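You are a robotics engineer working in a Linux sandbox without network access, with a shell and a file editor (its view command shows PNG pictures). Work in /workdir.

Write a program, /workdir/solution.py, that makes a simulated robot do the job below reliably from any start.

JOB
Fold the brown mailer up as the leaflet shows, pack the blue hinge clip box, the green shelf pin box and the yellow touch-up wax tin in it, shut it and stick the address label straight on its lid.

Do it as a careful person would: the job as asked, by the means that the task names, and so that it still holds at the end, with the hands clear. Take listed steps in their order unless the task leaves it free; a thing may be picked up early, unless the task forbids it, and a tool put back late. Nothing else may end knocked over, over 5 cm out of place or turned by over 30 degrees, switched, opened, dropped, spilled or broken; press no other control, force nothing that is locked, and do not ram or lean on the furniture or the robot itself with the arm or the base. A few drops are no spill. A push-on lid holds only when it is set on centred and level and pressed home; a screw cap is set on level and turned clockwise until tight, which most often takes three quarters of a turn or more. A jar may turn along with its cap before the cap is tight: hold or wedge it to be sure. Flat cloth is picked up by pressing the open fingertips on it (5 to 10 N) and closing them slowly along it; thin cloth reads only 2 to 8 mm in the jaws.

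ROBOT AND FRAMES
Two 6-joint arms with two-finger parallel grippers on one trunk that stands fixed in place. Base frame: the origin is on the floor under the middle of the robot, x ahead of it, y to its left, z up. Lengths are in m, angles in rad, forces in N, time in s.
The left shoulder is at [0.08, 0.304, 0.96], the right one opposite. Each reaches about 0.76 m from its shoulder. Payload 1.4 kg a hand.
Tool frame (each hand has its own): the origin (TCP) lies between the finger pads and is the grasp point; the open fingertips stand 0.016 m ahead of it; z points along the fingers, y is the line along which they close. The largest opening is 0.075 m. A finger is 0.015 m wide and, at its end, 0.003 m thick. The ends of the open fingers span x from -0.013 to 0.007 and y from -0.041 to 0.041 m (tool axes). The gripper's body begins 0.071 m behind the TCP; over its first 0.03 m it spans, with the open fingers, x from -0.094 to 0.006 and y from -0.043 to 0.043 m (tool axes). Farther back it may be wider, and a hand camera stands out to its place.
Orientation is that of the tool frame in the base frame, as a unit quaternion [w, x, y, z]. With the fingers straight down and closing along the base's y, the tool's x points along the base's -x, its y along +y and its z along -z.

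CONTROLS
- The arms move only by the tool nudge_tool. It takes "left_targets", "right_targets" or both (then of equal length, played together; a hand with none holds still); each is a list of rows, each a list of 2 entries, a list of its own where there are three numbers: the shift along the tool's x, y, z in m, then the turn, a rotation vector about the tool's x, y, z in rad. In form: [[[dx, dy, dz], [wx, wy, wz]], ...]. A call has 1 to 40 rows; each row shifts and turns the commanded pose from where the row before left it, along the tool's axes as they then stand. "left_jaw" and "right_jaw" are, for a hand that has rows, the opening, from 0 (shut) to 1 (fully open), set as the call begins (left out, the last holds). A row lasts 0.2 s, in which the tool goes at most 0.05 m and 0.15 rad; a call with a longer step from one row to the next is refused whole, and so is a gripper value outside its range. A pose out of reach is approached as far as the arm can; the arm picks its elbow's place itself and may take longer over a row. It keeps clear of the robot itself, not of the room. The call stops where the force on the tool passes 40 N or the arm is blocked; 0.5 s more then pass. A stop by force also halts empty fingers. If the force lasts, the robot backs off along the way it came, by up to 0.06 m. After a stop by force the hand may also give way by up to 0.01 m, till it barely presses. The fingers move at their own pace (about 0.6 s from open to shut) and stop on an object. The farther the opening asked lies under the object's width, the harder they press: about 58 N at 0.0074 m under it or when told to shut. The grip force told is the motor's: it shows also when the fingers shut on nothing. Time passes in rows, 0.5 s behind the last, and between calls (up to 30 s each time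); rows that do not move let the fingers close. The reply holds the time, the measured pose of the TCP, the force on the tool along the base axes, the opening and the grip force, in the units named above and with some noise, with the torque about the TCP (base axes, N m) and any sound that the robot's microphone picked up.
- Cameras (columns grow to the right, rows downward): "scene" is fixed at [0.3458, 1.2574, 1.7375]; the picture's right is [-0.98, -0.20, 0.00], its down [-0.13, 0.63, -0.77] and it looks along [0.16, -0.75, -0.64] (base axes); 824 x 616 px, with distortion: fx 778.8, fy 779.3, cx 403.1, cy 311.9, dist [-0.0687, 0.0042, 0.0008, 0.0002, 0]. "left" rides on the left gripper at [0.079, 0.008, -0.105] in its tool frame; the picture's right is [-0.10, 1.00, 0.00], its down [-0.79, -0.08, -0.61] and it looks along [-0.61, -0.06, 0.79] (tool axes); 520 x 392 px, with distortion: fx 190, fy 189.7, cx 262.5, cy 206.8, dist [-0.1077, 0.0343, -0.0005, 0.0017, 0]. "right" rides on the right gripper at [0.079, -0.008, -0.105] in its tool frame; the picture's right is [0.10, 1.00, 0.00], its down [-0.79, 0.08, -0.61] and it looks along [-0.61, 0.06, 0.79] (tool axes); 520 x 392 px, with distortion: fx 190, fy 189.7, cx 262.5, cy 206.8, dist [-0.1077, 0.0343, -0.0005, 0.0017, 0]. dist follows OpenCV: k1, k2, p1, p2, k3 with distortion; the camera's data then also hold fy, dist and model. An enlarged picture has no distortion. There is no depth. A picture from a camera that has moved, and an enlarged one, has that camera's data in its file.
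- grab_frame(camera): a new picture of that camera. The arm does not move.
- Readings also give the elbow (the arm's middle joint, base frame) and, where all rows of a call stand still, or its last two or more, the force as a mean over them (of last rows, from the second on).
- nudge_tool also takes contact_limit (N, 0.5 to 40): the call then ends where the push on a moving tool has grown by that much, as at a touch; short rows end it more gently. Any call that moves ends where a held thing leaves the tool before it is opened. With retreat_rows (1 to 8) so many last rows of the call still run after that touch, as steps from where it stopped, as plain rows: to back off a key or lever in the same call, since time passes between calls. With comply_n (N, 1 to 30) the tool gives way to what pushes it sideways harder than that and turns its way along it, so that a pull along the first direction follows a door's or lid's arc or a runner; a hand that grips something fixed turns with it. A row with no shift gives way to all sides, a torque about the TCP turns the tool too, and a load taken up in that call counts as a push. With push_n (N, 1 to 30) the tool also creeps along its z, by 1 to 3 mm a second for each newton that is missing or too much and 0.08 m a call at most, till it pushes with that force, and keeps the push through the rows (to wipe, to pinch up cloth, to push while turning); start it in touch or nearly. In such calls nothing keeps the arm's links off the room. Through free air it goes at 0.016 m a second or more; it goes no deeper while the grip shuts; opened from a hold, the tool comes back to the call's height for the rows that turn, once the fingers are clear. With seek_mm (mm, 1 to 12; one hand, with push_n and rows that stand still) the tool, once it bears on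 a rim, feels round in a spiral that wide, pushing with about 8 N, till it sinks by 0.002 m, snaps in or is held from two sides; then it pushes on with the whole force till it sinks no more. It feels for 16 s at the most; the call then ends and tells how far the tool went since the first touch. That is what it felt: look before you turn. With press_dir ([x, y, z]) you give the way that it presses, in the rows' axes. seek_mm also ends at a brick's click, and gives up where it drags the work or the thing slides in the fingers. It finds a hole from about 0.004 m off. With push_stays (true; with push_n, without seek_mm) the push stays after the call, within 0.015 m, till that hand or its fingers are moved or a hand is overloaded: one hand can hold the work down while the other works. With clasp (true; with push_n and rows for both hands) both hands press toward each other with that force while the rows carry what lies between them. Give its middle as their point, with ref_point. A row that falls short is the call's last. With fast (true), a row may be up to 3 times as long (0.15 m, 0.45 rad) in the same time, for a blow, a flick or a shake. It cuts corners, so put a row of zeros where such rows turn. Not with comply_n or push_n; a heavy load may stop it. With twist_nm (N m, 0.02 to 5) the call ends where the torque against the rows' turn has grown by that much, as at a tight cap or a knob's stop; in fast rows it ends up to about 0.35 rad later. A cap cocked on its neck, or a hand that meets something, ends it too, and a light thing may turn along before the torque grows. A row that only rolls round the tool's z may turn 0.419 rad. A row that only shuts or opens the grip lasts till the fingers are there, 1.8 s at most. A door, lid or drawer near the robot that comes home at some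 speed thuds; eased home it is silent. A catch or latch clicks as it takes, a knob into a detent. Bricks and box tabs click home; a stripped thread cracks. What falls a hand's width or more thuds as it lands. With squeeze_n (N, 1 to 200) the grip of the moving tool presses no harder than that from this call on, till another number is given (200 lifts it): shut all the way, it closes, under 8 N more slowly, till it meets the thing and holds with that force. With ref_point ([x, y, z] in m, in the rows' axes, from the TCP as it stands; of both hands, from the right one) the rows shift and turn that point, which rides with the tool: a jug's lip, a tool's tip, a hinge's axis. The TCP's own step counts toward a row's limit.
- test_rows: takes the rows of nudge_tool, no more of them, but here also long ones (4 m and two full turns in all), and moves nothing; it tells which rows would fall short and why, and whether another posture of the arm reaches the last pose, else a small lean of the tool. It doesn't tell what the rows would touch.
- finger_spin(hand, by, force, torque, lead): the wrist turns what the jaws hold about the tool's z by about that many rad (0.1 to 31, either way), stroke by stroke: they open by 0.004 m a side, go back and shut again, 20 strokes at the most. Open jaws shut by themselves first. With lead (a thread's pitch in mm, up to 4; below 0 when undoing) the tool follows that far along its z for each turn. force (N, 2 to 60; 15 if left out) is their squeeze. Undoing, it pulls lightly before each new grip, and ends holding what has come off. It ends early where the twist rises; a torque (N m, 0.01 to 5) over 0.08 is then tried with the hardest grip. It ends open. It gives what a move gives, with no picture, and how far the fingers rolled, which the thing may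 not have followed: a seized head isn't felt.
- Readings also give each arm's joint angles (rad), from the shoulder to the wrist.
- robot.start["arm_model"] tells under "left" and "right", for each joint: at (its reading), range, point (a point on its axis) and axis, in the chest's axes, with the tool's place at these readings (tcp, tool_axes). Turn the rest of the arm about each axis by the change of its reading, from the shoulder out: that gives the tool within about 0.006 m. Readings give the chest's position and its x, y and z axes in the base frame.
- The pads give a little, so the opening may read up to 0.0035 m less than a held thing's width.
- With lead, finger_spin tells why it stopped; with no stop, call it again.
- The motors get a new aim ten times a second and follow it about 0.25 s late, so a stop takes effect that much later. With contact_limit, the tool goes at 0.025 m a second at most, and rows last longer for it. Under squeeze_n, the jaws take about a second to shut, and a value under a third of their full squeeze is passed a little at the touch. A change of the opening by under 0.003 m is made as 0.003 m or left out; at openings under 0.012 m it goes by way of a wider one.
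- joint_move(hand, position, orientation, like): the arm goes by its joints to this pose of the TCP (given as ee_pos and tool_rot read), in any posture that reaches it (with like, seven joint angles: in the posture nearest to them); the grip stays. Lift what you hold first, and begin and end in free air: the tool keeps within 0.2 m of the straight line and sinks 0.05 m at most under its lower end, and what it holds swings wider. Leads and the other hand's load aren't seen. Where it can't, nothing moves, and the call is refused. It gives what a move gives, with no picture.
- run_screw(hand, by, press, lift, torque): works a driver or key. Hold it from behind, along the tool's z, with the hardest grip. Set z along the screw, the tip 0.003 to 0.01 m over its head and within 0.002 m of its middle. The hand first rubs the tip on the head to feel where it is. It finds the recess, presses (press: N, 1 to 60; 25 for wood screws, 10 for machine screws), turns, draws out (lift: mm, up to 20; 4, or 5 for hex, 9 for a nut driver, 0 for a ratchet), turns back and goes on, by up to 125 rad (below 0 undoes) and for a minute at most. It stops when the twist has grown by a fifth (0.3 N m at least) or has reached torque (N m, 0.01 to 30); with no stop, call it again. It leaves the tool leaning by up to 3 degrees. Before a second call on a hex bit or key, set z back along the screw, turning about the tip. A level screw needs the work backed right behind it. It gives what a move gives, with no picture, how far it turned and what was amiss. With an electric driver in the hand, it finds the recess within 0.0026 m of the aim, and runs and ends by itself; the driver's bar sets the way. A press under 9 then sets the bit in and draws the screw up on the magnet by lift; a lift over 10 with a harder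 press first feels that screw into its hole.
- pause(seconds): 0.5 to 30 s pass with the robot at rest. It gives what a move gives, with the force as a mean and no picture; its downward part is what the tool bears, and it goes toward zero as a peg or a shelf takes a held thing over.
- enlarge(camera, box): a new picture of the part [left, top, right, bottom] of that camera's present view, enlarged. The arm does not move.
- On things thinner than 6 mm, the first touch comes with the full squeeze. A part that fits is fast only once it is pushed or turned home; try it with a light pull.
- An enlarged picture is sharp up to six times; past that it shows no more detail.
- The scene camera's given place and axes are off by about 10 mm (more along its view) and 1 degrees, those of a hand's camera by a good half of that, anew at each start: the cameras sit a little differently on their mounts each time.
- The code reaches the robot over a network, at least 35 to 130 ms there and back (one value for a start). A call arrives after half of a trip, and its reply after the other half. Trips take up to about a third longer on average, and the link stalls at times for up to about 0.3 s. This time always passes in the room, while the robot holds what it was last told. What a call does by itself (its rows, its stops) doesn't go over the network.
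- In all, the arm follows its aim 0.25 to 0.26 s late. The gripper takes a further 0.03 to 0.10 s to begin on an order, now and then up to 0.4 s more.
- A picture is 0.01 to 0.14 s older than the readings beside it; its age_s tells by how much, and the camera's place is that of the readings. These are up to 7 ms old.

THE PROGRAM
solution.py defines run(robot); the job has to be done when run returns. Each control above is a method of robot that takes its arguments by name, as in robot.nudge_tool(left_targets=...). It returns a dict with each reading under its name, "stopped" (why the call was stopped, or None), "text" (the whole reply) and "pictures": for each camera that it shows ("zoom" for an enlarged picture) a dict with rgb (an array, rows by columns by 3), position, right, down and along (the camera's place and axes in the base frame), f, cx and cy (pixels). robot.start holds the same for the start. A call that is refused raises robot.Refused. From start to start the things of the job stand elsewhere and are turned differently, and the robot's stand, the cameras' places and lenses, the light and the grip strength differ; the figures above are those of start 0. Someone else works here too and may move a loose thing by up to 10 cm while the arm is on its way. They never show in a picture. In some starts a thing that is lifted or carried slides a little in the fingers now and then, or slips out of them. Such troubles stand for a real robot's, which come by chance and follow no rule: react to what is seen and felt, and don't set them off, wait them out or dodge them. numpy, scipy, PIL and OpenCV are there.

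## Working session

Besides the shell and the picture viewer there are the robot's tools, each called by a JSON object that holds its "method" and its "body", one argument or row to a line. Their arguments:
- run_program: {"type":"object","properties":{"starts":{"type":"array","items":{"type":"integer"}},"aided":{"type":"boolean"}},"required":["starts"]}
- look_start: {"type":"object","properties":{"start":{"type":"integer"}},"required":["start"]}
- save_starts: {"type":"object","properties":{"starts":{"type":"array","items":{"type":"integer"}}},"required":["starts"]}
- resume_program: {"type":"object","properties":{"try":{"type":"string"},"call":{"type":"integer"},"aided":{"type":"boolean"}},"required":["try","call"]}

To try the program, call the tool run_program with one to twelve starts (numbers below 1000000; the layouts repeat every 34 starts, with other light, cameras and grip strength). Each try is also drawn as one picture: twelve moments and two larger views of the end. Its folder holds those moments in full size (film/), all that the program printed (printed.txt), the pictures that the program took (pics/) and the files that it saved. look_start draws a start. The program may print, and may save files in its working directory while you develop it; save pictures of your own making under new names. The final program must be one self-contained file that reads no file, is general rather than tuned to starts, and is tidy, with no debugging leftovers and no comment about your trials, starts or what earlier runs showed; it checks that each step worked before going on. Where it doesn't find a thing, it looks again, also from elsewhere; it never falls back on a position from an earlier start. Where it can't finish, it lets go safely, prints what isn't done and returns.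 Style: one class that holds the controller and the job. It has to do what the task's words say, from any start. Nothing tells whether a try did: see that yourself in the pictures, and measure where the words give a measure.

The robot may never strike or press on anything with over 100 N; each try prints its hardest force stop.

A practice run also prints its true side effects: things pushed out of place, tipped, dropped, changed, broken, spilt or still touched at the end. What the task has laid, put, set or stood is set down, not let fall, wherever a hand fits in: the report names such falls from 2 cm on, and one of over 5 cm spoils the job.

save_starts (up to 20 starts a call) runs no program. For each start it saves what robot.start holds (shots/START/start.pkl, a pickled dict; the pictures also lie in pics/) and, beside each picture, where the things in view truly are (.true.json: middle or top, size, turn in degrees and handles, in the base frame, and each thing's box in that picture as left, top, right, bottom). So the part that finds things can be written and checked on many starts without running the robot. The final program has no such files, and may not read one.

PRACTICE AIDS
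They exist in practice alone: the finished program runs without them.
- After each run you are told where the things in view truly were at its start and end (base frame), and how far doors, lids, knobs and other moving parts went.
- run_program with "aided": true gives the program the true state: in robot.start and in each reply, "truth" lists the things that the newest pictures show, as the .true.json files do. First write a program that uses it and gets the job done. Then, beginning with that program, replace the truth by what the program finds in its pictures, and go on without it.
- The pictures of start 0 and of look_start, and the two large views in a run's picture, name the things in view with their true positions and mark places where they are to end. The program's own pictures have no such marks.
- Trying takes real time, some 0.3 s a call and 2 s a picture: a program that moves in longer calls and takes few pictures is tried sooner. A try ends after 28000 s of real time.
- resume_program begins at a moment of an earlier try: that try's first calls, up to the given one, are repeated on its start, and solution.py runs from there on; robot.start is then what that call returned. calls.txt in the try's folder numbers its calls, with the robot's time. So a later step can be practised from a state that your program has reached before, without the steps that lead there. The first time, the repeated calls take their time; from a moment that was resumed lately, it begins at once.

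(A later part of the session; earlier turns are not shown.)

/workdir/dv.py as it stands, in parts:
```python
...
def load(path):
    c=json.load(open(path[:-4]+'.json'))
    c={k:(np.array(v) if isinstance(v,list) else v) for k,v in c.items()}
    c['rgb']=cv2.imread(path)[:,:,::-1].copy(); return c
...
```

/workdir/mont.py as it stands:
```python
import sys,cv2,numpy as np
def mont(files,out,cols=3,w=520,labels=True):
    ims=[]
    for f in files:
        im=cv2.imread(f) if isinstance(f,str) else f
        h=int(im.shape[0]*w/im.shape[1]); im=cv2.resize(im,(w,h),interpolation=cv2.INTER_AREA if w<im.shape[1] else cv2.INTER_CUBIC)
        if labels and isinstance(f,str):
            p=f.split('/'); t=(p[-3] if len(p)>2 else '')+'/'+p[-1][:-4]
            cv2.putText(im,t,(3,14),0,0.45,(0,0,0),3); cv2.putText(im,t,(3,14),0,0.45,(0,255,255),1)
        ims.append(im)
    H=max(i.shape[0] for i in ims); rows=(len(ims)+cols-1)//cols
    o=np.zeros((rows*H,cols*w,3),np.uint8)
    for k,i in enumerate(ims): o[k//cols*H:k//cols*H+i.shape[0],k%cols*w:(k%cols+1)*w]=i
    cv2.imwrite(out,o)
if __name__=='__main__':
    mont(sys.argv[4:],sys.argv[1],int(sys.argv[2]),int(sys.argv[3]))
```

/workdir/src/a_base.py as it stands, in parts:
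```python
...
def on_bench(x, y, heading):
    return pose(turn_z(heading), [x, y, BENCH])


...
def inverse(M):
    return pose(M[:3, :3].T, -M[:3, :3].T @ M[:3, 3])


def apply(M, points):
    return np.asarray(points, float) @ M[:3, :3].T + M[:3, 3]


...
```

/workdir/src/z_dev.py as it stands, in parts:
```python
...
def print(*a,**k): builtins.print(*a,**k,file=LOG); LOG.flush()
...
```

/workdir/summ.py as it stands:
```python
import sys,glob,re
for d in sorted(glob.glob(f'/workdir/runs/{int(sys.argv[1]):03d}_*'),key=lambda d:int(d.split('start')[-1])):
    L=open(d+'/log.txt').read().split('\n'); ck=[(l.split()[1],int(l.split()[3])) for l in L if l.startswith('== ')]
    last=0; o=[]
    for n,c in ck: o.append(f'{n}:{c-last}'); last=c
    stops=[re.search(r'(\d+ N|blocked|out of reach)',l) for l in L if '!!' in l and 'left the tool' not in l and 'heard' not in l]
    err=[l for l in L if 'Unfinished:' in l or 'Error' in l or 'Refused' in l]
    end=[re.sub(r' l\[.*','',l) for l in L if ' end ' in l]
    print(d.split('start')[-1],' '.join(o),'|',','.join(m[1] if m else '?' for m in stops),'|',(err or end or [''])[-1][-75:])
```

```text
truly, at the start (base frame, m): brown mailer middle [0.402, 0.119, 0.741], turned -117.0 degrees; blue hinge clip box middle [0.386, 0.524, 0.749], turned 51.0 degrees; brown mailer inside top [0.405, 0.117, 0.743], turned -117.0 degrees; green shelf pin box middle [0.397, 0.388, 0.748], turned 127.0 degrees; yellow touch-up wax tin middle [0.554, 0.484, 0.748], turned 42.0 degrees; address label middle [0.332, -0.193, 0.815], turned -128.0 degrees; brown mailer right front ear middle [0.273, 0.051, 0.741], turned to -0.0 degrees (shut 90.0, open 0.0); brown mailer right wall top middle [0.328, -0.024, 0.741], turned to 0.0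 degrees (shut 90.0, open 0.0); brown mailer right outer wall middle [0.343, 0.005, 0.741], turned to -0.0 degrees (shut 90.0, open 0.0); brown mailer right inner wall middle [0.313, -0.053, 0.741], turned to 0.0 degrees (shut 90.0, open 0.0); brown mailer front wall middle [0.326, 0.158, 0.741], turned to 0.0 degrees (shut 90.0, open 0.0); brown mailer right back ear middle [0.421, -0.025, 0.741], turned to 0.0 degrees (shut 90.0, open 0.0); brown mailer back wall middle [0.477, 0.08, 0.741], turned to -0.0 degrees (shut 90.0, open 0.0); brown mailer left front ear middle [0.382, 0.264, 0.741], turned to -0.0 degrees (shut 90.0, open 0.0); label feeder middle [0.366, -0.219, 0.777], turned -128.0 degrees; brown mailer right lid wing middle [0.502, -0.055, 0.741], turned to 0.0 degrees (shut 90.0, open 0.0)
truly, at the end (base frame, m): brown mailer inside top [0.477, 0.049, 0.743], turned -90.0 degrees; address label middle [0.299, -0.157, 0.74], turned -128.0 degrees; brown mailer left wall top middle [0.473, 0.144, 0.801], turned to 81.8 degrees (shut 90.0, open 0.0); brown mailer left outer wall middle [0.473, 0.148, 0.771], turned to 89.6 degrees (shut 90.0, open 0.0); brown mailer lid middle [0.473, 0.049, 0.798], turned to 91.5 degrees (shut 90.0, open 0.0); brown mailer front wall middle [0.417, 0.049, 0.771], turned to 89.4 degrees (shut 90.0, open 0.0); label feeder middle [0.366, -0.219, 0.777], turned -128.0 degrees; brown mailer right wall top middle [0.473, -0.046, 0.801], turned to 84.3 degrees (shut 90.0, open 0.0); brown mailer right lid wing middle [0.474, -0.036, 0.777], turned to 93.5 degrees (shut 90.0, open 0.0); brown mailer right inner wall middle [0.473, -0.042, 0.772], turned to 95.0 degrees (shut 90.0, open 0.0); brown mailer right outer wall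 middle [0.473, -0.049, 0.771], turned to 89.6 degrees (shut 90.0, open 0.0); leaflet middle [0.788, 0.426, 0.873], turned -87.0 degrees; short divider middle [0.45, -0.711, 0.766], turned 0.0 degrees
truly, parts that move: brown mailer right front ear turns from 90 (shut) to 0 (open) degrees: -0 at the start, -29.5 to 155.9 on the way, 89.5 at the end; brown mailer right wall top turns from 90 (shut) to 0 (open) degrees: 0 at the start, -4 to 85.7 on the way, 84.3 at the end; brown mailer right outer wall turns from 90 (shut) to 0 (open) degrees: -0 at the start, -0 to 92.2 on the way, 89.6 at the end; brown mailer right inner wall turns from 90 (shut) to 0 (open) degrees: 0 at the start, -1.6 to 111.2 on the way, 95 at the end; brown mailer front wall turns from 90 (shut) to 0 (open) degrees: 0 at the start, 0 to 147.3 on the way, 89.4 at the end; brown mailer right back ear turns from 90 (shut) to 0 (open) degrees: 0 at the start, -13.3 to 172 on the way, 89.5 at the end; brown mailer back wall turns from 90 (shut) to 0 (open) degrees: -0 at the start, -0 to 146.7 on the way, 91 at the end; brown mailer left front ear turns from 90 (shut) to 0 (open) degrees: -0 at the start, -29.9 to 166.1 on the way, 89.5 at the end
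FAIL 654 Unfinished('the label is not to be seen')

start 20: the program ran to its end; ended at 1199 s after 671 calls; force stops 0; side effects: none; picture: runs/093_start20/film.png
truly, at the start (base frame, m): brown mailer middle [0.338, 0.079, 0.741], turned -58.0 degrees; blue hinge clip box middle [0.392, 0.402, 0.749], turned -162.0 degrees; brown mailer inside top [0.342, 0.081, 0.743], turned -58.0 degrees; green shelf pin box middle [0.237, 0.407, 0.748], turned 133.0 degrees; yellow touch-up wax tin middle [0.532, 0.401, 0.748], turned 16.0 degrees; address label middle [0.481, -0.259, 0.815], turned -71.0 degrees; brown mailer front wall middle [0.267, 0.034, 0.741], turned to 0.0 degrees (shut 90.0, open 0.0); brown mailer right front ear middle [0.331, -0.067, 0.741], turned to -0.0 degrees (shut 90.0, open 0.0); brown mailer right outer wall middle [0.407, -0.029, 0.741], turned to -0.0 degrees (shut 90.0, open 0.0); brown mailer left inner wall middle [0.235, 0.242, 0.741], turned to 0.0 degrees (shut 90.0, open 0.0); brown mailer right wall top middle [0.424, -0.057, 0.741], turned to 0.0 degrees (shut 90.0, open 0.0); brown mailer left wall top middle [0.252, 0.215, 0.741], turned to 0.0 degrees (shut 90.0, open 0.0); brown mailer left outer wall middle [0.27, 0.187, 0.741], turned to -0.0 degrees (shut 90.0, open 0.0); brown mailer left front ear middle [0.204, 0.135, 0.741], turned to -0.0 degrees (shut 90.0, open 0.0); brown mailer right inner wall middle [0.442, -0.084, 0.741], turned to 0.0 degrees (shut 90.0, open 0.0); brown mailer left back ear middle [0.345, 0.224, 0.741], turned to 0.0 degrees (shut 90.0, open 0.0)
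truly, at the end (base frame, m): address label middle [0.463, 0.001, 0.8], turned -86.0 degrees; brown mailer left wall top middle [0.449, 0.116, 0.801], turned to 82.6 degrees (shut 90.0, open 0.0); label feeder middle [0.522, -0.245, 0.777], turned -71.0 degrees; brown mailer right wall top middle [0.462, -0.074, 0.801], turned to 78.3 degrees (shut 90.0, open 0.0); brown mailer left outer wall middle [0.449, 0.119, 0.771], turned to 89.6 degrees (shut 90.0, open 0.0); brown mailer left lid wing middle [0.45, 0.107, 0.777], turned to 91.6 degrees (shut 90.0, open 0.0); brown mailer left inner wall middle [0.45, 0.112, 0.772], turned to 96.7 degrees (shut 90.0, open 0.0); brown mailer right outer wall middle [0.463, -0.078, 0.771], turned to 89.6 degrees (shut 90.0, open 0.0); brown mailer right inner wall middle [0.462, -0.071, 0.773], turned to 100.9 degrees (shut 90.0, open 0.0); brown mailer lid middle [0.456, 0.021, 0.798], turned to 91.2 degrees (shut 90.0, open 0.0); brown mailer front wall middle [0.4, 0.017, 0.771], turned to 89.2 degrees (shut 90.0, open 0.0); brown mailer back wall middle [0.511, 0.024, 0.771], turned to 91.3 degrees (shut 90.0, open 0.0); leaflet middle [0.694, 0.423, 0.873], turned -96.0 degrees
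truly, parts that move: brown mailer front wall turns from 90 (shut) to 0 (open) degrees: 0 at the start, 0 to 146 on the way, 89.2 at the end; brown mailer right front ear turns from 90 (shut) to 0 (open) degrees: -0 at the start, -27.1 to 161.4 on the way, 89.5 at the end; brown mailer right outer wall turns from 90 (shut) to 0 (open) degrees: -0 at the start, -0 to 91.7 on the way, 89.6 at the end; brown mailer left inner wall turns from 90 (shut) to 0 (open) degrees: 0 at the start, 0 to 111 on the way, 96.7 at the end; brown mailer right wall top turns from 90 (shut) to 0 (open) degrees: 0 at the start, 0 to 80.5 on the way, 78.3 at the end; brown mailer left wall top turns from 90 (shut) to 0 (open) degrees: 0 at the start, -1.1 to 92 on the way, 82.6 at the end; brown mailer left outer wall turns from 90 (shut) to 0 (open) degrees: -0 at the start, -0 to 90.4 on the way, 89.6 at the end; brown mailer left front ear turns from 90 (shut) to 0 (open) degrees: -0 at the start, -27.5 to 172 on the way, 89.5 at the end
ok 671

start 21: the program ran to its end; ended at 1573 s after 870 calls; force stops 0; side effects: none; picture: runs/093_start21/film.png
truly, at the start (base frame, m): brown mailer middle [0.324, -0.024, 0.741], turned -124.0 degrees; blue hinge clip box middle [0.302, 0.427, 0.749], turned 74.0 degrees; brown mailer inside top [0.328, -0.026, 0.743], turned -124.0 degrees; green shelf pin box middle [0.47, 0.329, 0.748], turned -39.0 degrees; yellow touch-up wax tin middle [0.341, 0.206, 0.748], turned 45.0 degrees; address label middle [0.37, -0.344, 0.815], turned -74.0 degrees; brown mailer left inner wall middle [0.432, 0.136, 0.741], turned to 0.0 degrees (shut 90.0, open 0.0); brown mailer left front ear middle [0.321, 0.121, 0.741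], turned to -0.0 degrees (shut 90.0, open 0.0); brown mailer left wall top middle [0.414, 0.109, 0.741], turned to 0.0 degrees (shut 90.0, open 0.0); brown mailer right outer wall middle [0.253, -0.131, 0.741], turned to -0.0 degrees (shut 90.0, open 0.0); brown mailer right front ear middle [0.188, -0.077, 0.741], turned to -0.0 degrees (shut 90.0, open 0.0); brown mailer right wall top middle [0.235, -0.158, 0.741], turned to 0.0 degrees (shut 90.0, open 0.0); brown mailer left outer wall middle [0.395, 0.082, 0.741], turned to -0.0 degrees (shut 90.0, open 0.0); brown mailer front wall middle [0.254, 0.023, 0.741], turned to 0.0 degrees (shut 90.0, open 0.0); brown mailer right back ear middle [0.327, -0.17, 0.741], turned to 0.0 degrees (shut 90.0, open 0.0); brown mailer right inner wall middle [0.217, -0.185, 0.741], turned to 0.0 degrees (shut 90.0, open 0.0)
truly, at the end (base frame, m): address label middle [0.46, -0.032, 0.8], turned -69.0 degrees; brown mailer right wall top middle [0.492, -0.1, 0.801], turned to 77.5 degrees (shut 90.0, open 0.0); brown mailer left wall top middle [0.418, 0.075, 0.801], turned to 81.4 degrees (shut 90.0, open 0.0); brown mailer right outer wall middle [0.494, -0.103, 0.771], turned to 89.7 degrees (shut 90.0, open 0.0); brown mailer right inner wall middle [0.491, -0.096, 0.773], turned to 101.6 degrees (shut 90.0, open 0.0); brown mailer left outer wall middle [0.416, 0.078, 0.771], turned to 89.6 degrees (shut 90.0, open 0.0); brown mailer left inner wall middle [0.419, 0.072, 0.773], turned to 97.8 degrees (shut 90.0, open 0.0); brown mailer left lid wing middle [0.422, 0.067, 0.777], turned to 94.3 degrees (shut 90.0, open 0.0); label feeder middle [0.411, -0.332, 0.777], turned -74.0 degrees; brown mailer lid middle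 [0.455, -0.012, 0.798], turned to 91.3 degrees (shut 90.0, open 0.0); brown mailer front wall middle [0.404, -0.034, 0.771], turned to 89.2 degrees (shut 90.0, open 0.0); brown mailer tuck flap middle [0.406, -0.033, 0.77], turned to 88.3 degrees (shut 90.0, open 0.0); leaflet middle [0.665, 0.355, 0.873], turned -92.0 degrees
truly, parts that move: brown mailer left inner wall turns from 90 (shut) to 0 (open) degrees: 0 at the start, 0 to 107.9 on the way, 97.8 at the end; brown mailer left front ear turns from 90 (shut) to 0 (open) degrees: -0 at the start, -27.1 to 168.2 on the way, 89.5 at the end; brown mailer left wall top turns from 90 (shut) to 0 (open) degrees: 0 at the start, 0 to 94.5 on the way, 81.4 at the end; brown mailer right outer wall turns from 90 (shut) to 0 (open) degrees: -0 at the start, -0 to 94.9 on the way, 89.7 at the end; brown mailer right front ear turns from 90 (shut) to 0 (open) degrees: -0 at the start, -26.9 to 165.5 on the way, 89.5 at the end; brown mailer right wall top turns from 90 (shut) to 0 (open) degrees: 0 at the start, -0.3 to 80.1 on the way, 77.5 at the end; brown mailer left outer wall turns from 90 (shut) to 0 (open) degrees: -0 at the start, -0 to 90.4 on the way, 89.6 at the end; brown mailer front wall turns from 90 (shut) to 0 (open) degrees: 0 at the start, 0 to 145.9 on the way, 89.2 at the end
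ok 870
```

```bash
cd /workdir; python3 summ.py 93
```

```text
2 room:87 dragged:52 walls:108 ears:77 rside:57 sides:53 packed:111 wings:54 flaps:24 shut:19 held:44 | out of reach | 710 end 0.27 [2 3 0] -3 label [22 3 60] yaw-1 tilt2 [58 62]
5 room:46 dragged:13 walls:123 ears:85 rside:53 sides:53 packed:122 wings:52 flaps:23 shut:25 held:10 |  | 629 end 0.23 [-2 -0 0] -2 label [20 -2 60] yaw-1 tilt2 [58 62]
7 room:63 dragged:39 walls:132 ears:87 rside:78 sides:57 packed:87 wings:52 flaps:23 shut:20 held:62 | blocked,out of reach,out of reach,out of reach,out of reach,out of reach,out of reach,out of reach,out of reach,out of reach | 724 end 0.21 [-0 11 0] 2 label [18 10 60] yaw0 tilt2 [58 62]
9 room:62 dragged:73 walls:121 ears:92 rside:91 sides:40 packed:94 wings:70 flaps:23 shut:21 held:11 |  | 724 end 0.17 [3 3 0] 1 label [23 -0 60] yaw1 tilt2 [58 62]
10 room:42 dragged:70 walls:101 ears:86 rside:77 sides:41 packed:89 wings:52 flaps:23 shut:20 held:13 |  | 640 end 0.29 [8 5 0] -2 label [28 2 60] yaw-1 tilt2 [58 62]
12 room:73 dragged:11 walls:99 ears:77 rside:67 sides:53 packed:84 wings:52 flaps:23 shut:20 held:24 |  | 609 end 0.27 [-8 6 0] 3 label [13 4 60] yaw2 tilt2 [58 62]
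14 room:42 dragged:11 walls:110 ears:75 rside:76 sides:53 packed:106 wings:60 flaps:23 shut:22 held:13 | out of reach | 615 end 0.27 [4 7 0] -4 label [24 4 60] yaw-2 tilt2 [58 62]
17 room:67 dragged:42 walls:121 ears:86 rside:96 sides:53 packed:109 wings:52 flaps:23 shut:20 held:10 |  | 705 end 0.27 [6 -2 0] 2 label [21 -3 60] yaw1 tilt2 [58 63]
18 room:29 dragged:11 walls:151 ears:87 rside:57 sides:53 packed:119 wings:54 flaps:23 shut:20 held:30 | 40 N | 659 end 0.26 [3 9 0] 0 label [26 6 60] yaw-2 tilt2 [58 62]
19 room:58 dragged:18 walls:101 ears:82 rside:57 sides:53 packed:100 wings:85 flaps:24 shut:56 |  | <run_path>.Unfinished: the label is not to be seen
20 room:66 dragged:31 walls:131 ears:77 rside:53 sides:53 packed:128 wings:52 flaps:23 shut:21 held:10 |  | 671 end 0.27 [-0 5 0] 1 label [20 6 60] yaw0 tilt2 [58 62]
21 room:58 dragged:129 walls:113 ears:77 rside:203 sides:53 packed:91 wings:52 flaps:23 shut:21 held:24 | 11 N | 870 end 0.24 [1 -1 0] -1 label [20 -3 60] yaw-2 tilt2 [58 62]
```

```bash
cd /workdir; sed -n '/== flaps/,$p' runs/093_start19/log.txt | cut -c1-190; cat src/h_label.py
```

```text
== flaps call 578 t=1080
582 sink 3.0 -0 w0.0502 r tip[25 34 156] err[-0 -1 -1] F[0 0 -3] f5 lid=5 tf=113 dbox[12 14 -2]
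583 sink 2.7 10 w0.0368 r tip[22 25 156] err[-3 6 12] F[-1 0 -5] f8 lid=8 tf=115 dbox[12 14 -2]
584 sink 3.4 7 w0.0362 r tip[23 21 151] err[-2 2 8] F[0 -0 -4] f6 lid=10 tf=117 dbox[12 14 -2]
585 sink 4.1 6 w0.0362 r tip[23 20 150] err[-2 1 7] F[0 -0 -4] f5  dbox[12 14 -2]
586 sink 4.8 6 w0.0362 r tip[22 19 149] err[-3 0 6] F[1 0 -4] f6  dbox[12 14 -2]
587 sink 5.5 3 w0.0362 r tip[24 19 146] err[-1 -0 3] F[1 0 -4] f5 tf=120 dbox[12 14 -2]
588 moved 5.5 1.8 [-3 4] w0.0358 r tip[23 8 131] err[-2 5 -1] F[0 0 -5] f8 lid=21 tf=130 dbox[12 14 -2]
589 moved 5.0 1.9 [-2 10] w0.0356 r tip[24 -3 120] err[-1 9 5] F[-0 1 -5] f6 lid=32 dbox[12 14 -2]
590 moved 4.7 3.0 [-3 7] w0.0402 r tip[25 -15 103] err[0 6 4] F[0 1 -5] f5 lid=44 tf=128 dbox[12 15 -2]
591 moved 4.3 3.6 [-2 -4] w0.0402 r tip[27 -27 75] err[2 1 -5] F[0 1 -4] f5 lid=68 tf=120 dbox[12 16 -1]
592 over r tip[27 -31 75] err[2 -5 -4] F[0 -1 -1] f5 lid=73 tf=107 dbox[12 16 -1]
593 in r tip[23 -33 80] err[-2 5 1] F[0 -2 -1] f5 lid=68 tf=103 dbox[12 16 -1]
595 down r tip[23 -39 66] err[-2 4 7] F[-1 0 -16] f18 lid=84 tf=95 dbox[13 14 -2]
601 recog 0.78 n475 lid:87 tf:87 |  dbox[11 15 -2]
604 in r tip[29 -48 67] err[4 -10 -12] F[1 -1 0] f4  dbox[11 15 -2]
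606 down r tip[28 -43 68] err[3 -0 9] F[-3 2 -19] f21 bw=89 lid=86 tf=93 dbox[11 16 -2]
612 recog 0.78 n472 lid:86 tf:102 |  dbox[11 15 -1]
615 in r tip[28 -49 67] err[3 -11 -12] F[0 -0 -1] f4  dbox[11 15 -1]
617 down r tip[27 -45 68] err[2 -2 9] F[-2 2 -18] f21  dbox[11 15 -1]
623 recog 0.78 n472 lid:87 tf:86 |  dbox[11 14 -1]
626 in r tip[29 -50 66] err[4 -12 -13] F[1 -1 1] f4  dbox[11 14 -1]
628 down r tip[29 -50 59] err[4 -7 -1] F[-1 1 -16] f19 bw=91 lid=92 tf=88 dbox[11 14 -1]
634 recog 0.73 n512 lid:89 tf:87 |  dbox[12 18 -1]
== shut call 634 t=1193
634 grip (1, 20, 35) -88   dbox[12 18 -1]
638 label 0.45 [-1 8 0] 2   dbox[12 18 -1]
638 label err [3 5 0] -3
641 around r tip[231 -152 77] err[1 -1 -2] F[0 -0 0] f3  dbox[12 18 -1]
642 shut 0.0002 r tip[233 -150 86] err[2 1 7] F[0 0 -2] f4  dbox[12 18 -1]
645 left 0.15 0.34 0.0002   dbox[12 18 -1]
648 label 0.05 [313 -170 815] -175   dbox[12 18 -1]
650 label 0.00 [808 -428 815] -98   dbox[12 18 -1]
   IK 651 right [0.017 0.066] [0.46 0.45 1.09 1.54 1.57 0.00]
652 label 0.21 [185 50 815] 0   dbox[12 18 -1]
   IK 653 right [0.008 0.033] [0.35 0.37 1.20 1.54 1.57 0.01]
654 label 0.00 [812 -425 815] -92   dbox[12 18 -1]
Traceback (most recent call last):
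  File "solution.py", line 2338, in attempt
    try: f()
         ~^^
  File "solution.py", line 2268, in work
    self.label_box()
    ~~~~~~~~~~~~~~^^
  File "solution.py", line 2232, in label_box
    self.find_label()
    ~~~~~~~~~~~~~~~^^
  File "solution.py", line 2104, in find_label
    raise Unfinished('the label is not to be seen')
<run_path>.Unfinished: the label is not to be seen


    # ------------------------------------------------------------ labelling

    def label_grip(self):
        """The plainest way to take the label that leaves the arm some leeway."""
        def leeway(grip):
            return min(0.1, *(self.leeway('right', self.label @ tip_at([0, y, z], label_attitude(*grip)))
                              for y, z in ((-0.07, 0.09), (-0.055, 0), (-0.026, 0.004), (-0.01, 0.07))))
        return max(LABEL_GRIPS, key=leeway)

    def labelling_place(self, grip):
        """Where the shut box is to lie so that the hand can lay the label on it with this grip."""
        def leeway(box):
            return min(0.12, *(self.leeway('right', box @ laying(grip, *u)) for u in ((LABEL_DROOP, 0.068, 0.06), (8,), (8, 0.105, 0.03))))
        return max((on_bench(*self.plan.rest[:2, 3], heading) for heading in (-88, -79, -70, -62)), key=leeway)

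    def take_label(self, grip):
        """Pinches the label's free end and peels it off. Tells how far right of its middle it is held, or None."""
        hand = 'right'

        def at(y, z):
            return self.label @ tip_at([0, y, z], label_attitude(*grip))
        self.overlook(hand, *self.label[:2, 3], 0.22)
        self.go({hand: [at(-0.07, 0.09)]}, jaws={hand: 0.35}, still=2)
        found = fit_label(self.look(hand), self.label, True)
        self.log(f'label {found.score:.2f} {fm(apply(inverse(self.label), found.pose[:3, 3]) * 1e3)} {heading_of(inverse(self.label) @ found.pose):.0f}')
        if found.score < 0.2 or np.greater(gap(found.pose, self.label), (0.02, 0.2)).any():
            return None
        self.label = found.pose
        self.lab2()
        self.go({hand: [at(-0.058, 0.03), at(-0.055, 0)]}, speed=0.1, still=1)
        self.settle([hand], 3)
        self.go({hand: [(at(-0.026, 0.004), self.arms[hand].force)]}, speed=0.05, still=1)
        self.log('around', hand)
        self.go({}, jaws={hand: 0}, still=6, squeeze_n=20)
        self.log(f'shut {self.reading[hand + "_gripper_width"]}', hand)
        aside = apply(inverse(self.label) @ self.true_pose(hand), TIP)[0]
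        for path in (((-0.027, 0.02), (-0.015, 0.045)), ((-0.01, 0.07), (-0.03, 0.11))):
            self.follow(hand, [at(*point) for point in path], speed=0.04, still=1)
        view = self.look(hand)
        self.log(f'left {fit_label(view, self.label, True).score:.2f} {locate_label(view).score:.2f} {self.reading[hand + "_gripper_width"]}')
        if fit_label(view, self.label, True).score < 0.2 and locate_label(view).score < 0.3:
            return aside
        self.go({}, jaws={hand: 0.35}, still=2, squeeze_n=200)
        return None

    def lay_label(self, grip, aside):
        """Sets the label's far end on the lid, lowers the rest, and lets go while the left hand holds it down."""
        def at(*place):
            return self.box @ pose(p=[aside, 0, 0]) @ laying(grip, *place)

        def finger(z, push=0, out=0.0):
            return self.spot('left', out - LABEL_X, 0.026, LID_Z + z, *LABEL_HOLD, (0, 0, -push))
        self.watch(cameras=['left'])
        self.go({'right': [at(LABEL_DROOP, 0.068, 0.06)]}, speed=0.12, still=1)
        self.watch(cameras=['left'])
        self.go({'right': [at(LABEL_DROOP, 0.068, 0.015)]}, speed=0.12, still=1)
        self.settle(['right'], 2, 2, 0.0015)
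        self.lab('above')
        self.go({'right': [at(LABEL_DROOP, 0.068, -0.002)]}, speed=0.03, still=1)
        self.lab('touch')
        self.follow('right', [at(slope) for slope in np.linspace(LABEL_DROOP, 8, 5)[1:]], speed=0.03, still=1)
        self.lab('laid')
        self.go({'left': [finger(0.06, out=0.04), finger(0.015, out=0.005)]}, jaws={'left': 0})
        self.go({'left': [finger(0.002), finger(0.002, 8)]}, speed=0.04, still=2)
        self.lab('held')
        self.go({}, jaws={'right': 0.16}, still=2, squeeze_n=200)
        self.lab('open')
        self.follow('right', [self.shifted('right', at(8), 0, -0.02, 0.002), self.shifted('right', at(8), 0, -0.04, 0.03)], speed=0.03, still=1)
        self.lab('off')
        self.go({'left': [finger(0.002), finger(0.015), finger(0.06, out=0.08)]}, speed=0.08)
        self.go({'right': [self.shifted('right', at(8), 0.05, -0.03, 0.1), self.lookout('right')]})

    def rub_label(self):
        """Presses the label on with the left hand's fingertips, row by row."""
        for opening, rows in ((0.014, (0.03, 0.01, -0.01, -0.03)), (0.044, (-0.031, -0.01, 0.01, 0.031))):
            path = [self.spot('left', -LABEL_X, y, LID_Z + z, 90, 0, 0, (0, 0, -push))
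                    for y in rows for z, push in ((0.014, 0), (0, 0), (0, 9), (0, 9), (0, 0), (0.014, 0))]
            self.go({'left': path[:1]}, jaws={'left': opening / OPENING})
            self.go({'left': path}, speed=0.07)
            self.lab('dabbed')
        self.go({'left': [self.shifted('left', path[-1], z=0.05), self.lookout('left')]}, still=1)
```

```bash
cd /workdir && grep -A1 inside runs/093_start19/log.txt | grep true | cut -c1-120; sed -n '/== packed/,/== flaps/p' runs/093_start19/log.txt | grep -v -E 'pinched|turned|settled|dwelt' | cut -c1-150; python3 - <<'EOF'
import pickle,glob,numpy as np
exec(open('src/a_base.py').read())
for f in sorted(glob.glob('runs/093_start19/p[456]*_*.pkl')):
    d=pickle.load(open(f,'rb')); T=d['truth']
    if d['n']<465 or d['n']>600: continue
    m=T['brown mailer']; B=inverse(on_bench(*m['centre'][:2],m['yaw']))
    o=[np.round(apply(B,T[k]['centre'])[:2]*1e3).astype(int).tolist() if T[k]['n']==d['n']==m['n'] else None for k in T if k.split()[0] in('blue','green','yellow')]
    if any(o): print(d['n'],o)
EOF
cd runs/093_start19;  python3 ../../mont.py /tmp/m.png 3 520 p636_right.png p638_right.png p645_right.png p648_right.png p650_right.png p654_right.png
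```

```text
403 blue true [457 3 752] -3 tilt0 err [-23 563] 38 inbox [38 -3 12] 87 
434 green true [476 68 751] 89 tilt0 err [-146 564] -40 inbox [-27 16 11] -1 
469 yellow true [438 69 760] 21 tilt24 err [88 435] -9 inbox [-28 -22 20] -69 
== packed call 469 t=824
472 track 0.75 n539 lw:-20 rw:-0 lid:-0 |  dbox[11 14 -2]
490 track 0.74 n191 lw:96 lid:-2 | bw=89 lw=98 lid=-1 dbox[12 15 -1]
496 track 0.77 n521 lw:98 rw:1 lid:-2 |  dbox[12 13 -1]
514 track 0.76 n231 rw:79 lid:-1 | lid=-1 rw=86 dbox[9 18 0]
525 track 0.75 n238 rw:82 lid:-0 | lid=-1 rw=90 dbox[9 18 0]
536 track 0.76 n239 rw:85 lid:0 | lid=-1 rw=92 dbox[10 18 0]
547 track 0.76 n236 rw:87 lid:-0 | lid=-1 rw=94 dbox[10 18 0]
553 track 0.78 n527 lw:97 rw:93 lid:-0 |  dbox[13 13 -1]
== wings call 554 t=1027
565 leant r tip[28 0 174] err[3 4 -2] F[1 -4 1] f16 lid=13 tf=59 dbox[12 18 -1] tilt1
566 opened r tip[25 -5 169] err[-0 3 3] F[1 -2 -1] f14 lid=12 dbox[12 18 -1]
567 push 90 r tip[24 -7 158] err[-1 5 9] F[-1 2 -7] f15 tf=79 dbox[12 18 -1]
568 push 105 r tip[25 -8 134] err[-0 1 -6] F[1 0 -5] f15 lid=15 tf=114 dbox[12 18 -1]
572 track 0.74 n214 tf:68 lid:3 | bw=91 lid=1 tf=67 dbox[9 17 1]
578 track 0.76 n482 lid:4 |  dbox[12 14 -2]
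== flaps call 578 t=1080
469 [[40, -3], [-27, 19], [-28, -22]]
471 [[40, -3], [-27, 19], [-28, -22]]
472 [[40, -3], [-27, 19], [-28, -22]]
490 [[39, -3], [-27, 19], [-29, -23]]
495 [[39, -3], [-27, 20], [-29, -22]]
496 [[39, -3], [-27, 20], [-29, -22]]
514 [[40, -4], [-26, 18], [-28, -26]]
525 [[40, -4], [-27, 18], [-28, -26]]
536 [[39, -4], [-27, 18], [-28, -26]]
547 [[39, -3], [-27, 18], [-28, -26]]
552 [[40, -3], [-26, 19], [-28, -26]]
553 [[40, -3], [-26, 19], [-28, -26]]
572 [[40, -4], [-26, 18], [-28, -28]]
577 [[41, -2], [-26, 18], [-27, -28]]
578 [[41, -2], [-26, 18], [-27, -28]]
598 [[41, -2], [-26, 18], [-27, -28]]
599 [[41, -2], [-26, 18], [-27, -28]]
600 [[41, -2], [-26, 18], [-27, -28]]
```

View /tmp/m.png

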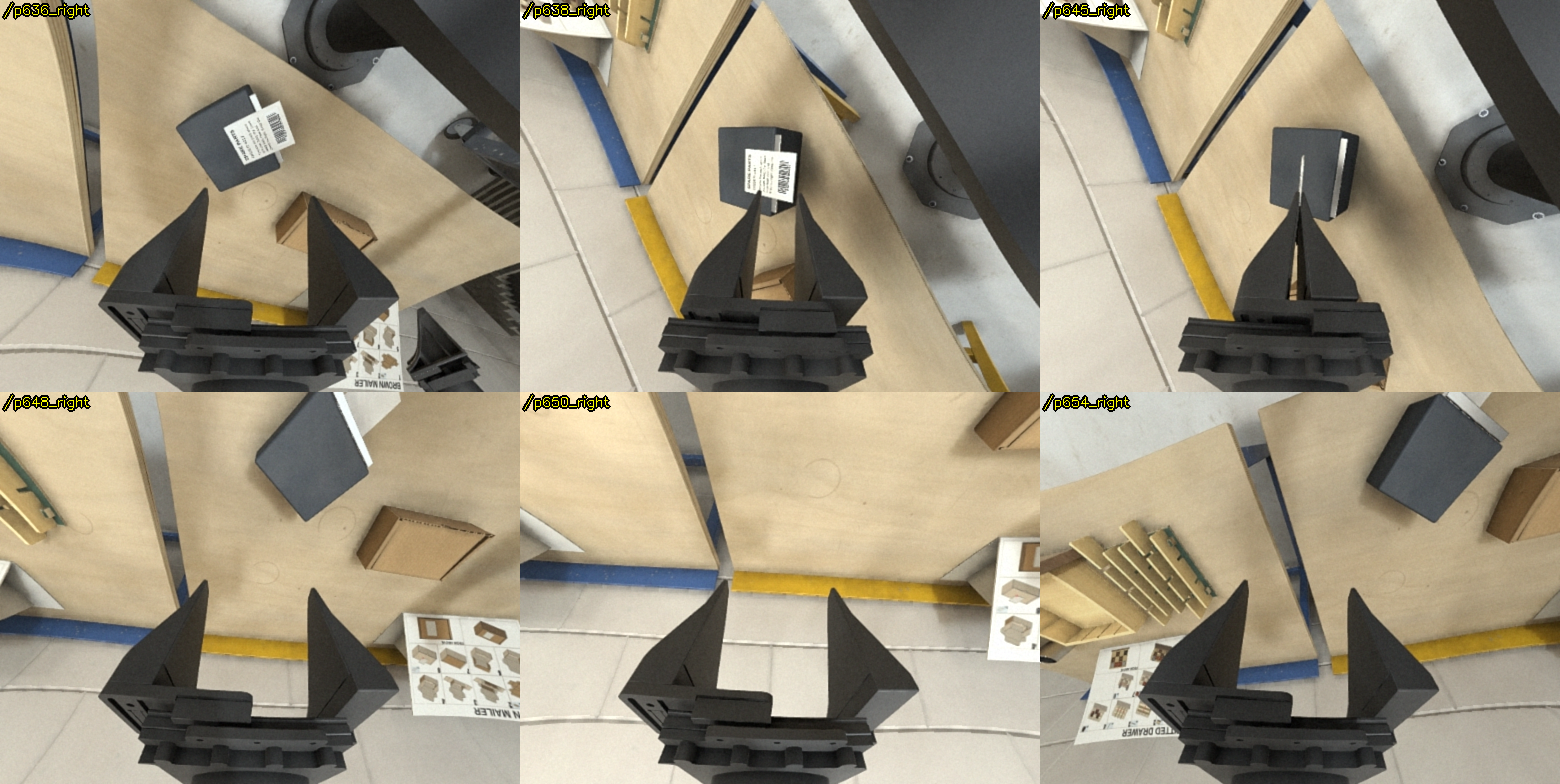

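```bash
cd /workdir && for d in runs/08[36]_* runs/093_*; do echo -n "${d#runs/} "; grep -A1 ' inside ' $d/log.txt | grep true | sed -E 's/.*(blue|green|yellow) true.*(tilt[0-9]+).*inbox (\[[^]]*\]) (-?[0-9]+).*/\1 \2 \3/' | sed 's/tilt0 //; s/lue//; s/reen//; s/ellow//' | tr '\n' ' '; sed -n '/== shut/,$p' $d/log.txt | grep -E ' (label [0-9]|left [0-9]|shut 0)' | sed -E 's/^ *[0-9]+ (label [0-9.]+|left [0-9. ]+|shut [0-9.]+).*/\1/' | tr '\n' ' '; echo; done; grep -h -E ' shut 0\.0(00[0-9])? ' runs/08[36]_*/log.txt runs/093_*/log.txt | awk '{print $3}' | sort | uniq -c
```

```text
083_start0 
083_start10 b [37 3 12] g [-28 25 11] y [-29 -21 11] label 0.39 shut 0.0003 
083_start12 
083_start2 b [37 7 12] g [-26 26 11] y [-29 -18 11] label 0.44 shut 0.0 left 0.48 0.94 0.0    label 0.96 label 0.42 shut 0.0003 left 0.00 0.00 0.0003    
083_start20 b [31 0 12] 
083_start27 b [40 5 12] g [-25 31 11] y [-29 -19 11] label 0.43 shut 0.0 left 0.47 0.92 0.0    label 0.92 label 0.47 shut 0.0 left 0.49 0.92 0.0    label 0.92 label 0.45 shut 0.0003 left 0.00 0.00 0.0003    
083_start33 
083_start5 
083_start7 b [37 2 12] g [-27 29 11] y [-30 -18 11] label 0.44 shut 0.0 left 0.00 0.05 0.0    
083_start9 b [39 2 12] g [-27 29 11] y [-27 -20 11] 
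086_start1 b [37 3 12] g [-27 27 11] y [-29 -17 11] label 0.39 shut 0.0003 left 0.01 0.00 0.0003    
086_start11 b [39 9 12] g [-26 28 11] y [-30 -21 11] label 0.52 shut 0.0006 left 0.00 0.19 0.0006    
086_start13 b [39 4 12] g [-28 27 11] y [-30 -19 11] 
086_start15 b [37 0 12] g [-27 25 11] y [-31 -19 11] label 0.38 shut 0.0006 left 0.01 0.00 0.0006    
086_start16 b [37 2 12] g [-28 29 11] y [-28 -20 11] label 0.41 shut 0.0001 left 0.00 0.05 0.0001    
086_start18 b [39 3 12] g [-27 32 11] 
086_start3 b [40 6 12] g [-28 32 11] y [-27 -19 11] label 0.40 shut 0.0004 left 0.01 0.00 0.0004    
086_start34 b [38 -3 12] g [-26 28 11] y [-28 -21 11] label 0.42 shut 0.0005 left 0.00 0.00 0.0005    
086_start4 b [38 5 12] g [-29 31 11] y [-28 -19 11] 
086_start6 b [36 4 12] g [-30 25 11] y [-28 -20 11] label 0.47 shut 0.0003 left 0.03 0.07 0.0003    
086_start67 b [38 -1 12] g [-27 25 11] y [-30 -24 11] 
086_start8 b [37 4 12] g [-30 30 11] y [-31 -17 11] label 0.45 shut 0.0004 left 0.00 0.00 0.0004    
093_start10 b [40 6 12] g [-27 27 11] y [-29 -24 11] label 0.38 shut 0.0003 left 0.00 0.00 0.0003    
093_start12 b [40 4 12] g [-26 32 11] y [-27 -17 11] label 0.49 shut 0.0002 left 0.00 0.00 0.0002    
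093_start14 b [36 1 12] g [-29 27 11] y [-30 -20 11] label 0.41 shut 0.0002 left 0.00 0.00 0.0002    
093_start17 b [40 3 12] g [-26 25 11] y [-27 -19 11] label 0.39 shut 0.0004 left 0.13 0.00 0.0004    
093_start18 b [39 2 12] g [-28 33 11] y [-30 -16 11] label 0.49 shut 0.0 left 0.03 0.00 0.0    
093_start19 b [38 -3 12] g [-27 16 11] y tilt24 [-28 -22 20] label 0.45 shut 0.0002 left 0.15 0.34 0.0002    label 0.05 label 0.00 label 0.21 label 0.00 
093_start2 b [36 9 12] g [-27 30 11] y [-327 21 8] y [-30 -20 11] label 0.45 shut 0.0 left 0.49 0.94 0.0    label 0.97 label 0.46 shut 0.0003 left 0.03 0.00 0.0002    
093_start20 b [36 3 12] g [-29 32 11] y [-31 -19 11] label 0.48 shut 0.0004 left 0.01 0.00 0.0004    
093_start21 b [36 3 12] g [-27 31 11] y [-28 -19 11] label 0.41 shut 0.0005 left 0.01 0.00 0.0005    
093_start5 b [38 4 12] g [-28 28 11] y [-29 -21 11] label 0.35 shut 0.0003 left 0.00 0.00 0.0003    
093_start7 b [37 2 12] g [-28 29 11] y [-27 -20 11] label 0.45 shut 0.0002 left 0.01 0.00 0.0    
093_start9 b [38 2 12] g [-28 30 11] y [-30 -21 11] label 0.33 shut 0.0005 left 0.03 0.00 0.0005    
     12 0.0
      1 0.0001
      4 0.0002
      8 0.0003
      4 0.0004
      3 0.0005
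      2 0.0006
```

```bash
cd /workdir && sed -n '/^def locate_item/,$p' src/c_vision.py; grep -n "^def " src/c_vision.py
```

```text
def locate_item(view, item, near=None, floor=BENCH):
    """Where the item's outline lies best on its colour: its pose, the score and its size in pixels."""
    layers = item_layers(view, item)
    span = ((0.1, 0.8), (-0.45, 0.8)) if near is None else [(c - 0.13, c + 0.13) for c in near[:2]]
    grid = level_grid(*span, floor + 0.8 * item.size[2], 0.004)
    seen = sample(layers, project(view, grid), 0)[..., 0] * ((grid - view.pose[:3, 3]) @ view.pose[:3, 2] > 0.03)
    blobs = cv2.GaussianBlur(np.float32(seen), (0, 0), 4) - 0.8 * cv2.GaussianBlur(np.float32(seen), (0, 0), 12)

    def placed(x):
        return pose(turn_z(x[2]), [x[0], x[1], floor])

    def contrast(reach):
        return lambda x: item_contrast(view, layers, item, placed(x), reach)

    found = SimpleNamespace(pose=None, score=0, pixels=0)
    for _ in range(3):
        i, j = np.unravel_index(blobs.argmax(), blobs.shape)
        if blobs[i, j] < 0.08:
            break
        blobs[max(i - 12, 0):i + 13, max(j - 12, 0):j + 13] = 0
        pixels = item.size[1] * view.focal[0] / np.linalg.norm(grid[i, j] - view.pose[:3, 3])
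        x, _ = max((climb(contrast(pixels / 5), [*grid[i, j, :2], heading], (0.006, 0.006, 12), 2)
                    for heading in ((0,) if item.round else (0, 45, 90, 135))), key=lambda result: result[1])
        x, score = climb(contrast(max(3, pixels / 12)), x, (0.002, 0.002, 4), 4)
        if score > found.score:
            found = SimpleNamespace(pose=placed(x), score=score, pixels=pixels)
    return found


def locate_label(view, z=FEEDER[2] + BENCH):
    """Where the bright label lies on the feeder's dark top: its pose and the score."""
    cell, bright, warmth = 0.004, view.layers[..., 0], view.red + view.green
    grid = level_grid((0.15, 0.85), (-0.6, 0.1), z, cell)
    level, uv = np.percentile(bright, 75), project(view, grid)
    uv[(grid - view.pose[:3, 3]) @ view.pose[:3, 2] < 0.03] = -9
    white = np.clip(bright - level + 0.6, 0, 0.7) / 0.7 * np.clip((np.percentile(warmth, 80) - warmth - 0.05) / 0.15, 0, 1)
    white = cv2.morphologyEx(sample(np.float32(white), uv, 0), cv2.MORPH_CLOSE, np.ones((3, 3)))
    dark = sample(np.float32(np.clip((level - 0.2 - bright) / 0.45, 0, 1)), uv, 0.5)

    def least(plan, heading, spots, size):
        smooth = cv2.blur(plan, (size, size))
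        shifts = np.array(spots) @ turn_z(heading)[:2, :2].T / cell
        return np.min([np.roll(smooth, -np.round(shift).astype(int), (0, 1)) for shift in shifts], 0)

    headings = np.arange(-180, 180, 6)
    inside = [(x, y) for x in (-0.018, 0.018) for y in (-0.025, 0, 0.028)]
    around = [(x, y) for x in (-0.044, 0.044) for y in (0.003, 0.03, 0.06, 0.085)] + [(0, 0.055), (0, 0.085)]
    scores = np.array([least(white, h, inside, 5) * least(dark, h, around, 3) for h in headings])
    k, i, j = np.unravel_index(scores.argmax(), scores.shape)
    found = fit_label(view, pose(turn_z(headings[k]), grid[i, j]), True)
    found.score = scores.max() * (found.score > 0.2)
    return found


def fit_label(view, guess, on_feeder):
    """The pose near the guess at which the label's outline parts bright from dark best, and that contrast."""
    points, normals = along_outline([(sx * LABEL[0] / 2, sy * LABEL[1] / 2) for sx in (-1, 1) for sy in (-1, 1)], 140)
    backed = points[:, 1] > (-0.006 if on_feeder else -1)

    def placed(x):
        return pose(turn_z(x[2]), [x[0], x[1], guess[2, 3]])

    def contrast(x, reach):
        across = points[backed, None] + normals[backed, None] * reach * np.array([-1, -0.4, 0.4, 1])[:, None]
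        levels = sample(view.layers[..., 0], project(view, apply(placed(x), np.pad(across, ((0, 0), (0, 0), (0, 1))))))
        return (np.exp(levels - 5.5) @ [0.5, 0.5, -0.5, -0.5]).mean()

    pixel = np.linalg.norm(guess[:3, 3] - view.pose[:3, 3]) / view.focal[0]
    x, _ = climb(lambda x: contrast(x, 0.008), [*guess[:2, 3], heading_of(guess)], (0.003, 0.003, 4), 2)
    x, score = climb(lambda x: contrast(x, max(0.003, 2 * pixel)), x, (0.001, 0.001, 2), 4)
    return SimpleNamespace(pose=placed(x), score=score)


def locate_leaflet(views):
    """Where the leaflet's stand is, from the pale foot and sides of its sheet against the bench: its pose and the score."""
    half, foot = LEAFLET[0] / 2, np.array([0, -LEAFLET[1] / 2, 0])
    rim = [(foot + [x, 0, 0], -LEAFLET_SLOPE) for x in np.linspace(-half, half, 18)[1:-1]]
    rim += [(foot + [s * half, 0, 0] + up * LEAFLET_SLOPE, [s, 0, 0]) for s, top in ((1, 0.12), (-1, 0.05))
            for up in np.arange(0.02, top, 0.015)]
    points, normals = (np.array(column) for column in zip(*rim))
    layers = []
    for view in views:
        warmth = view.red + view.green
        layers.append(np.dstack([np.clip((np.percentile(warmth, 80) - warmth - 0.1) / 0.15, 0, 1), view.layers[..., 2]]))

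    def contrast(x, reach):
        across = apply(on_bench(*x), points[:, None] + normals[:, None] * reach * np.array([-1, -0.3, 0.3, 1])[:, None])
        seen = np.concatenate([sample(pale, project(view, across)) for view, pale in zip(views, layers)])
        clear = seen[..., 1].max(1) < 0.3
        return (seen[..., 0] @ [0.5, 0.5, -0.5, -0.5] * clear).sum() / (clear.sum() + 0.3 * (~clear).sum())

    starts = [(x, y, h) for x in np.arange(0.62, 0.95, 0.03) for y in np.arange(0.2, 0.56, 0.05) for h in (-102, -90, -78)]
    x, _ = max((climb(lambda x: contrast(x, 0.025), start, (0.015, 0.025, 5), 2)
                for start in sorted(starts, key=lambda x: -contrast(x, 0.04))[:4]), key=lambda result: result[1])
    x, score = climb(lambda x: contrast(x, 0.01), x, (0.005, 0.008, 2), 3)
    return SimpleNamespace(pose=on_bench(*x), score=score)


def bench_map(views, box):
    """For each cell of PLAN, whether one of the views shows the bench's wood or card there."""
    near = np.linalg.norm(PLAN - box[:3, 3] - [0.1, 0, 0], axis=2) < 0.35
    wood = np.zeros(near.shape, bool)
    for view in views:
        uv = project(view, PLAN)
        clear = (sample(view.layers, uv)[..., 2] < 0.05) & ((PLAN - view.pose[:3, 3]) @ view.pose[:3, 2] > 0.03)
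        warmth = sample(view.red + view.green, uv)
        if (clear & near).sum() > 200:
            wood |= clear & (warmth > np.median(warmth[clear & near]) - 0.17)
    return wood


PLAN = level_grid((0.1, 0.85), (-0.55, 0.8), BENCH, 0.01)


6:def make_view(picture):
24:def project(view, points):
35:def in_picture(view, uv, margin=4):
39:def sample(image, uv, fill=1):
45:def level_grid(x_range, y_range, z, cell):
51:def blank_candidates(view, count=10, cell=0.005):
80:def visible_rims(view, frames):
104:def edge_strength(view, a, b, kind, side, reach):
128:def fit_mailer(views, box, angles, free=None, box_slack=(0.01, 0.05), camera_slack=(0.002, 0.006),
182:def evidence(fit):
186:def scan_crease(views, box, angles, name, span, step=2.5):
203:def measure_mailer(views, box, angles, spans, guess=(), slack=(0.008, 0.06)):
216:def search_mailer(views, box, angles):
224:def colour_inside(view, box, colour, z):
231:def locate_blank(view):
238:def climb(score, start, steps, rounds):
251:def along_outline(corners, step):
263:def colour_share(view, colour):
271:def item_layers(view, item):
277:def item_contrast(view, layers, item, place, reach):
285:def locate_item(view, item, near=None, floor=BENCH):
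314:def locate_label(view, z=FEEDER[2] + BENCH):
339:def fit_label(view, guess, on_feeder):
358:def locate_leaflet(views):
383:def bench_map(views, box):
```

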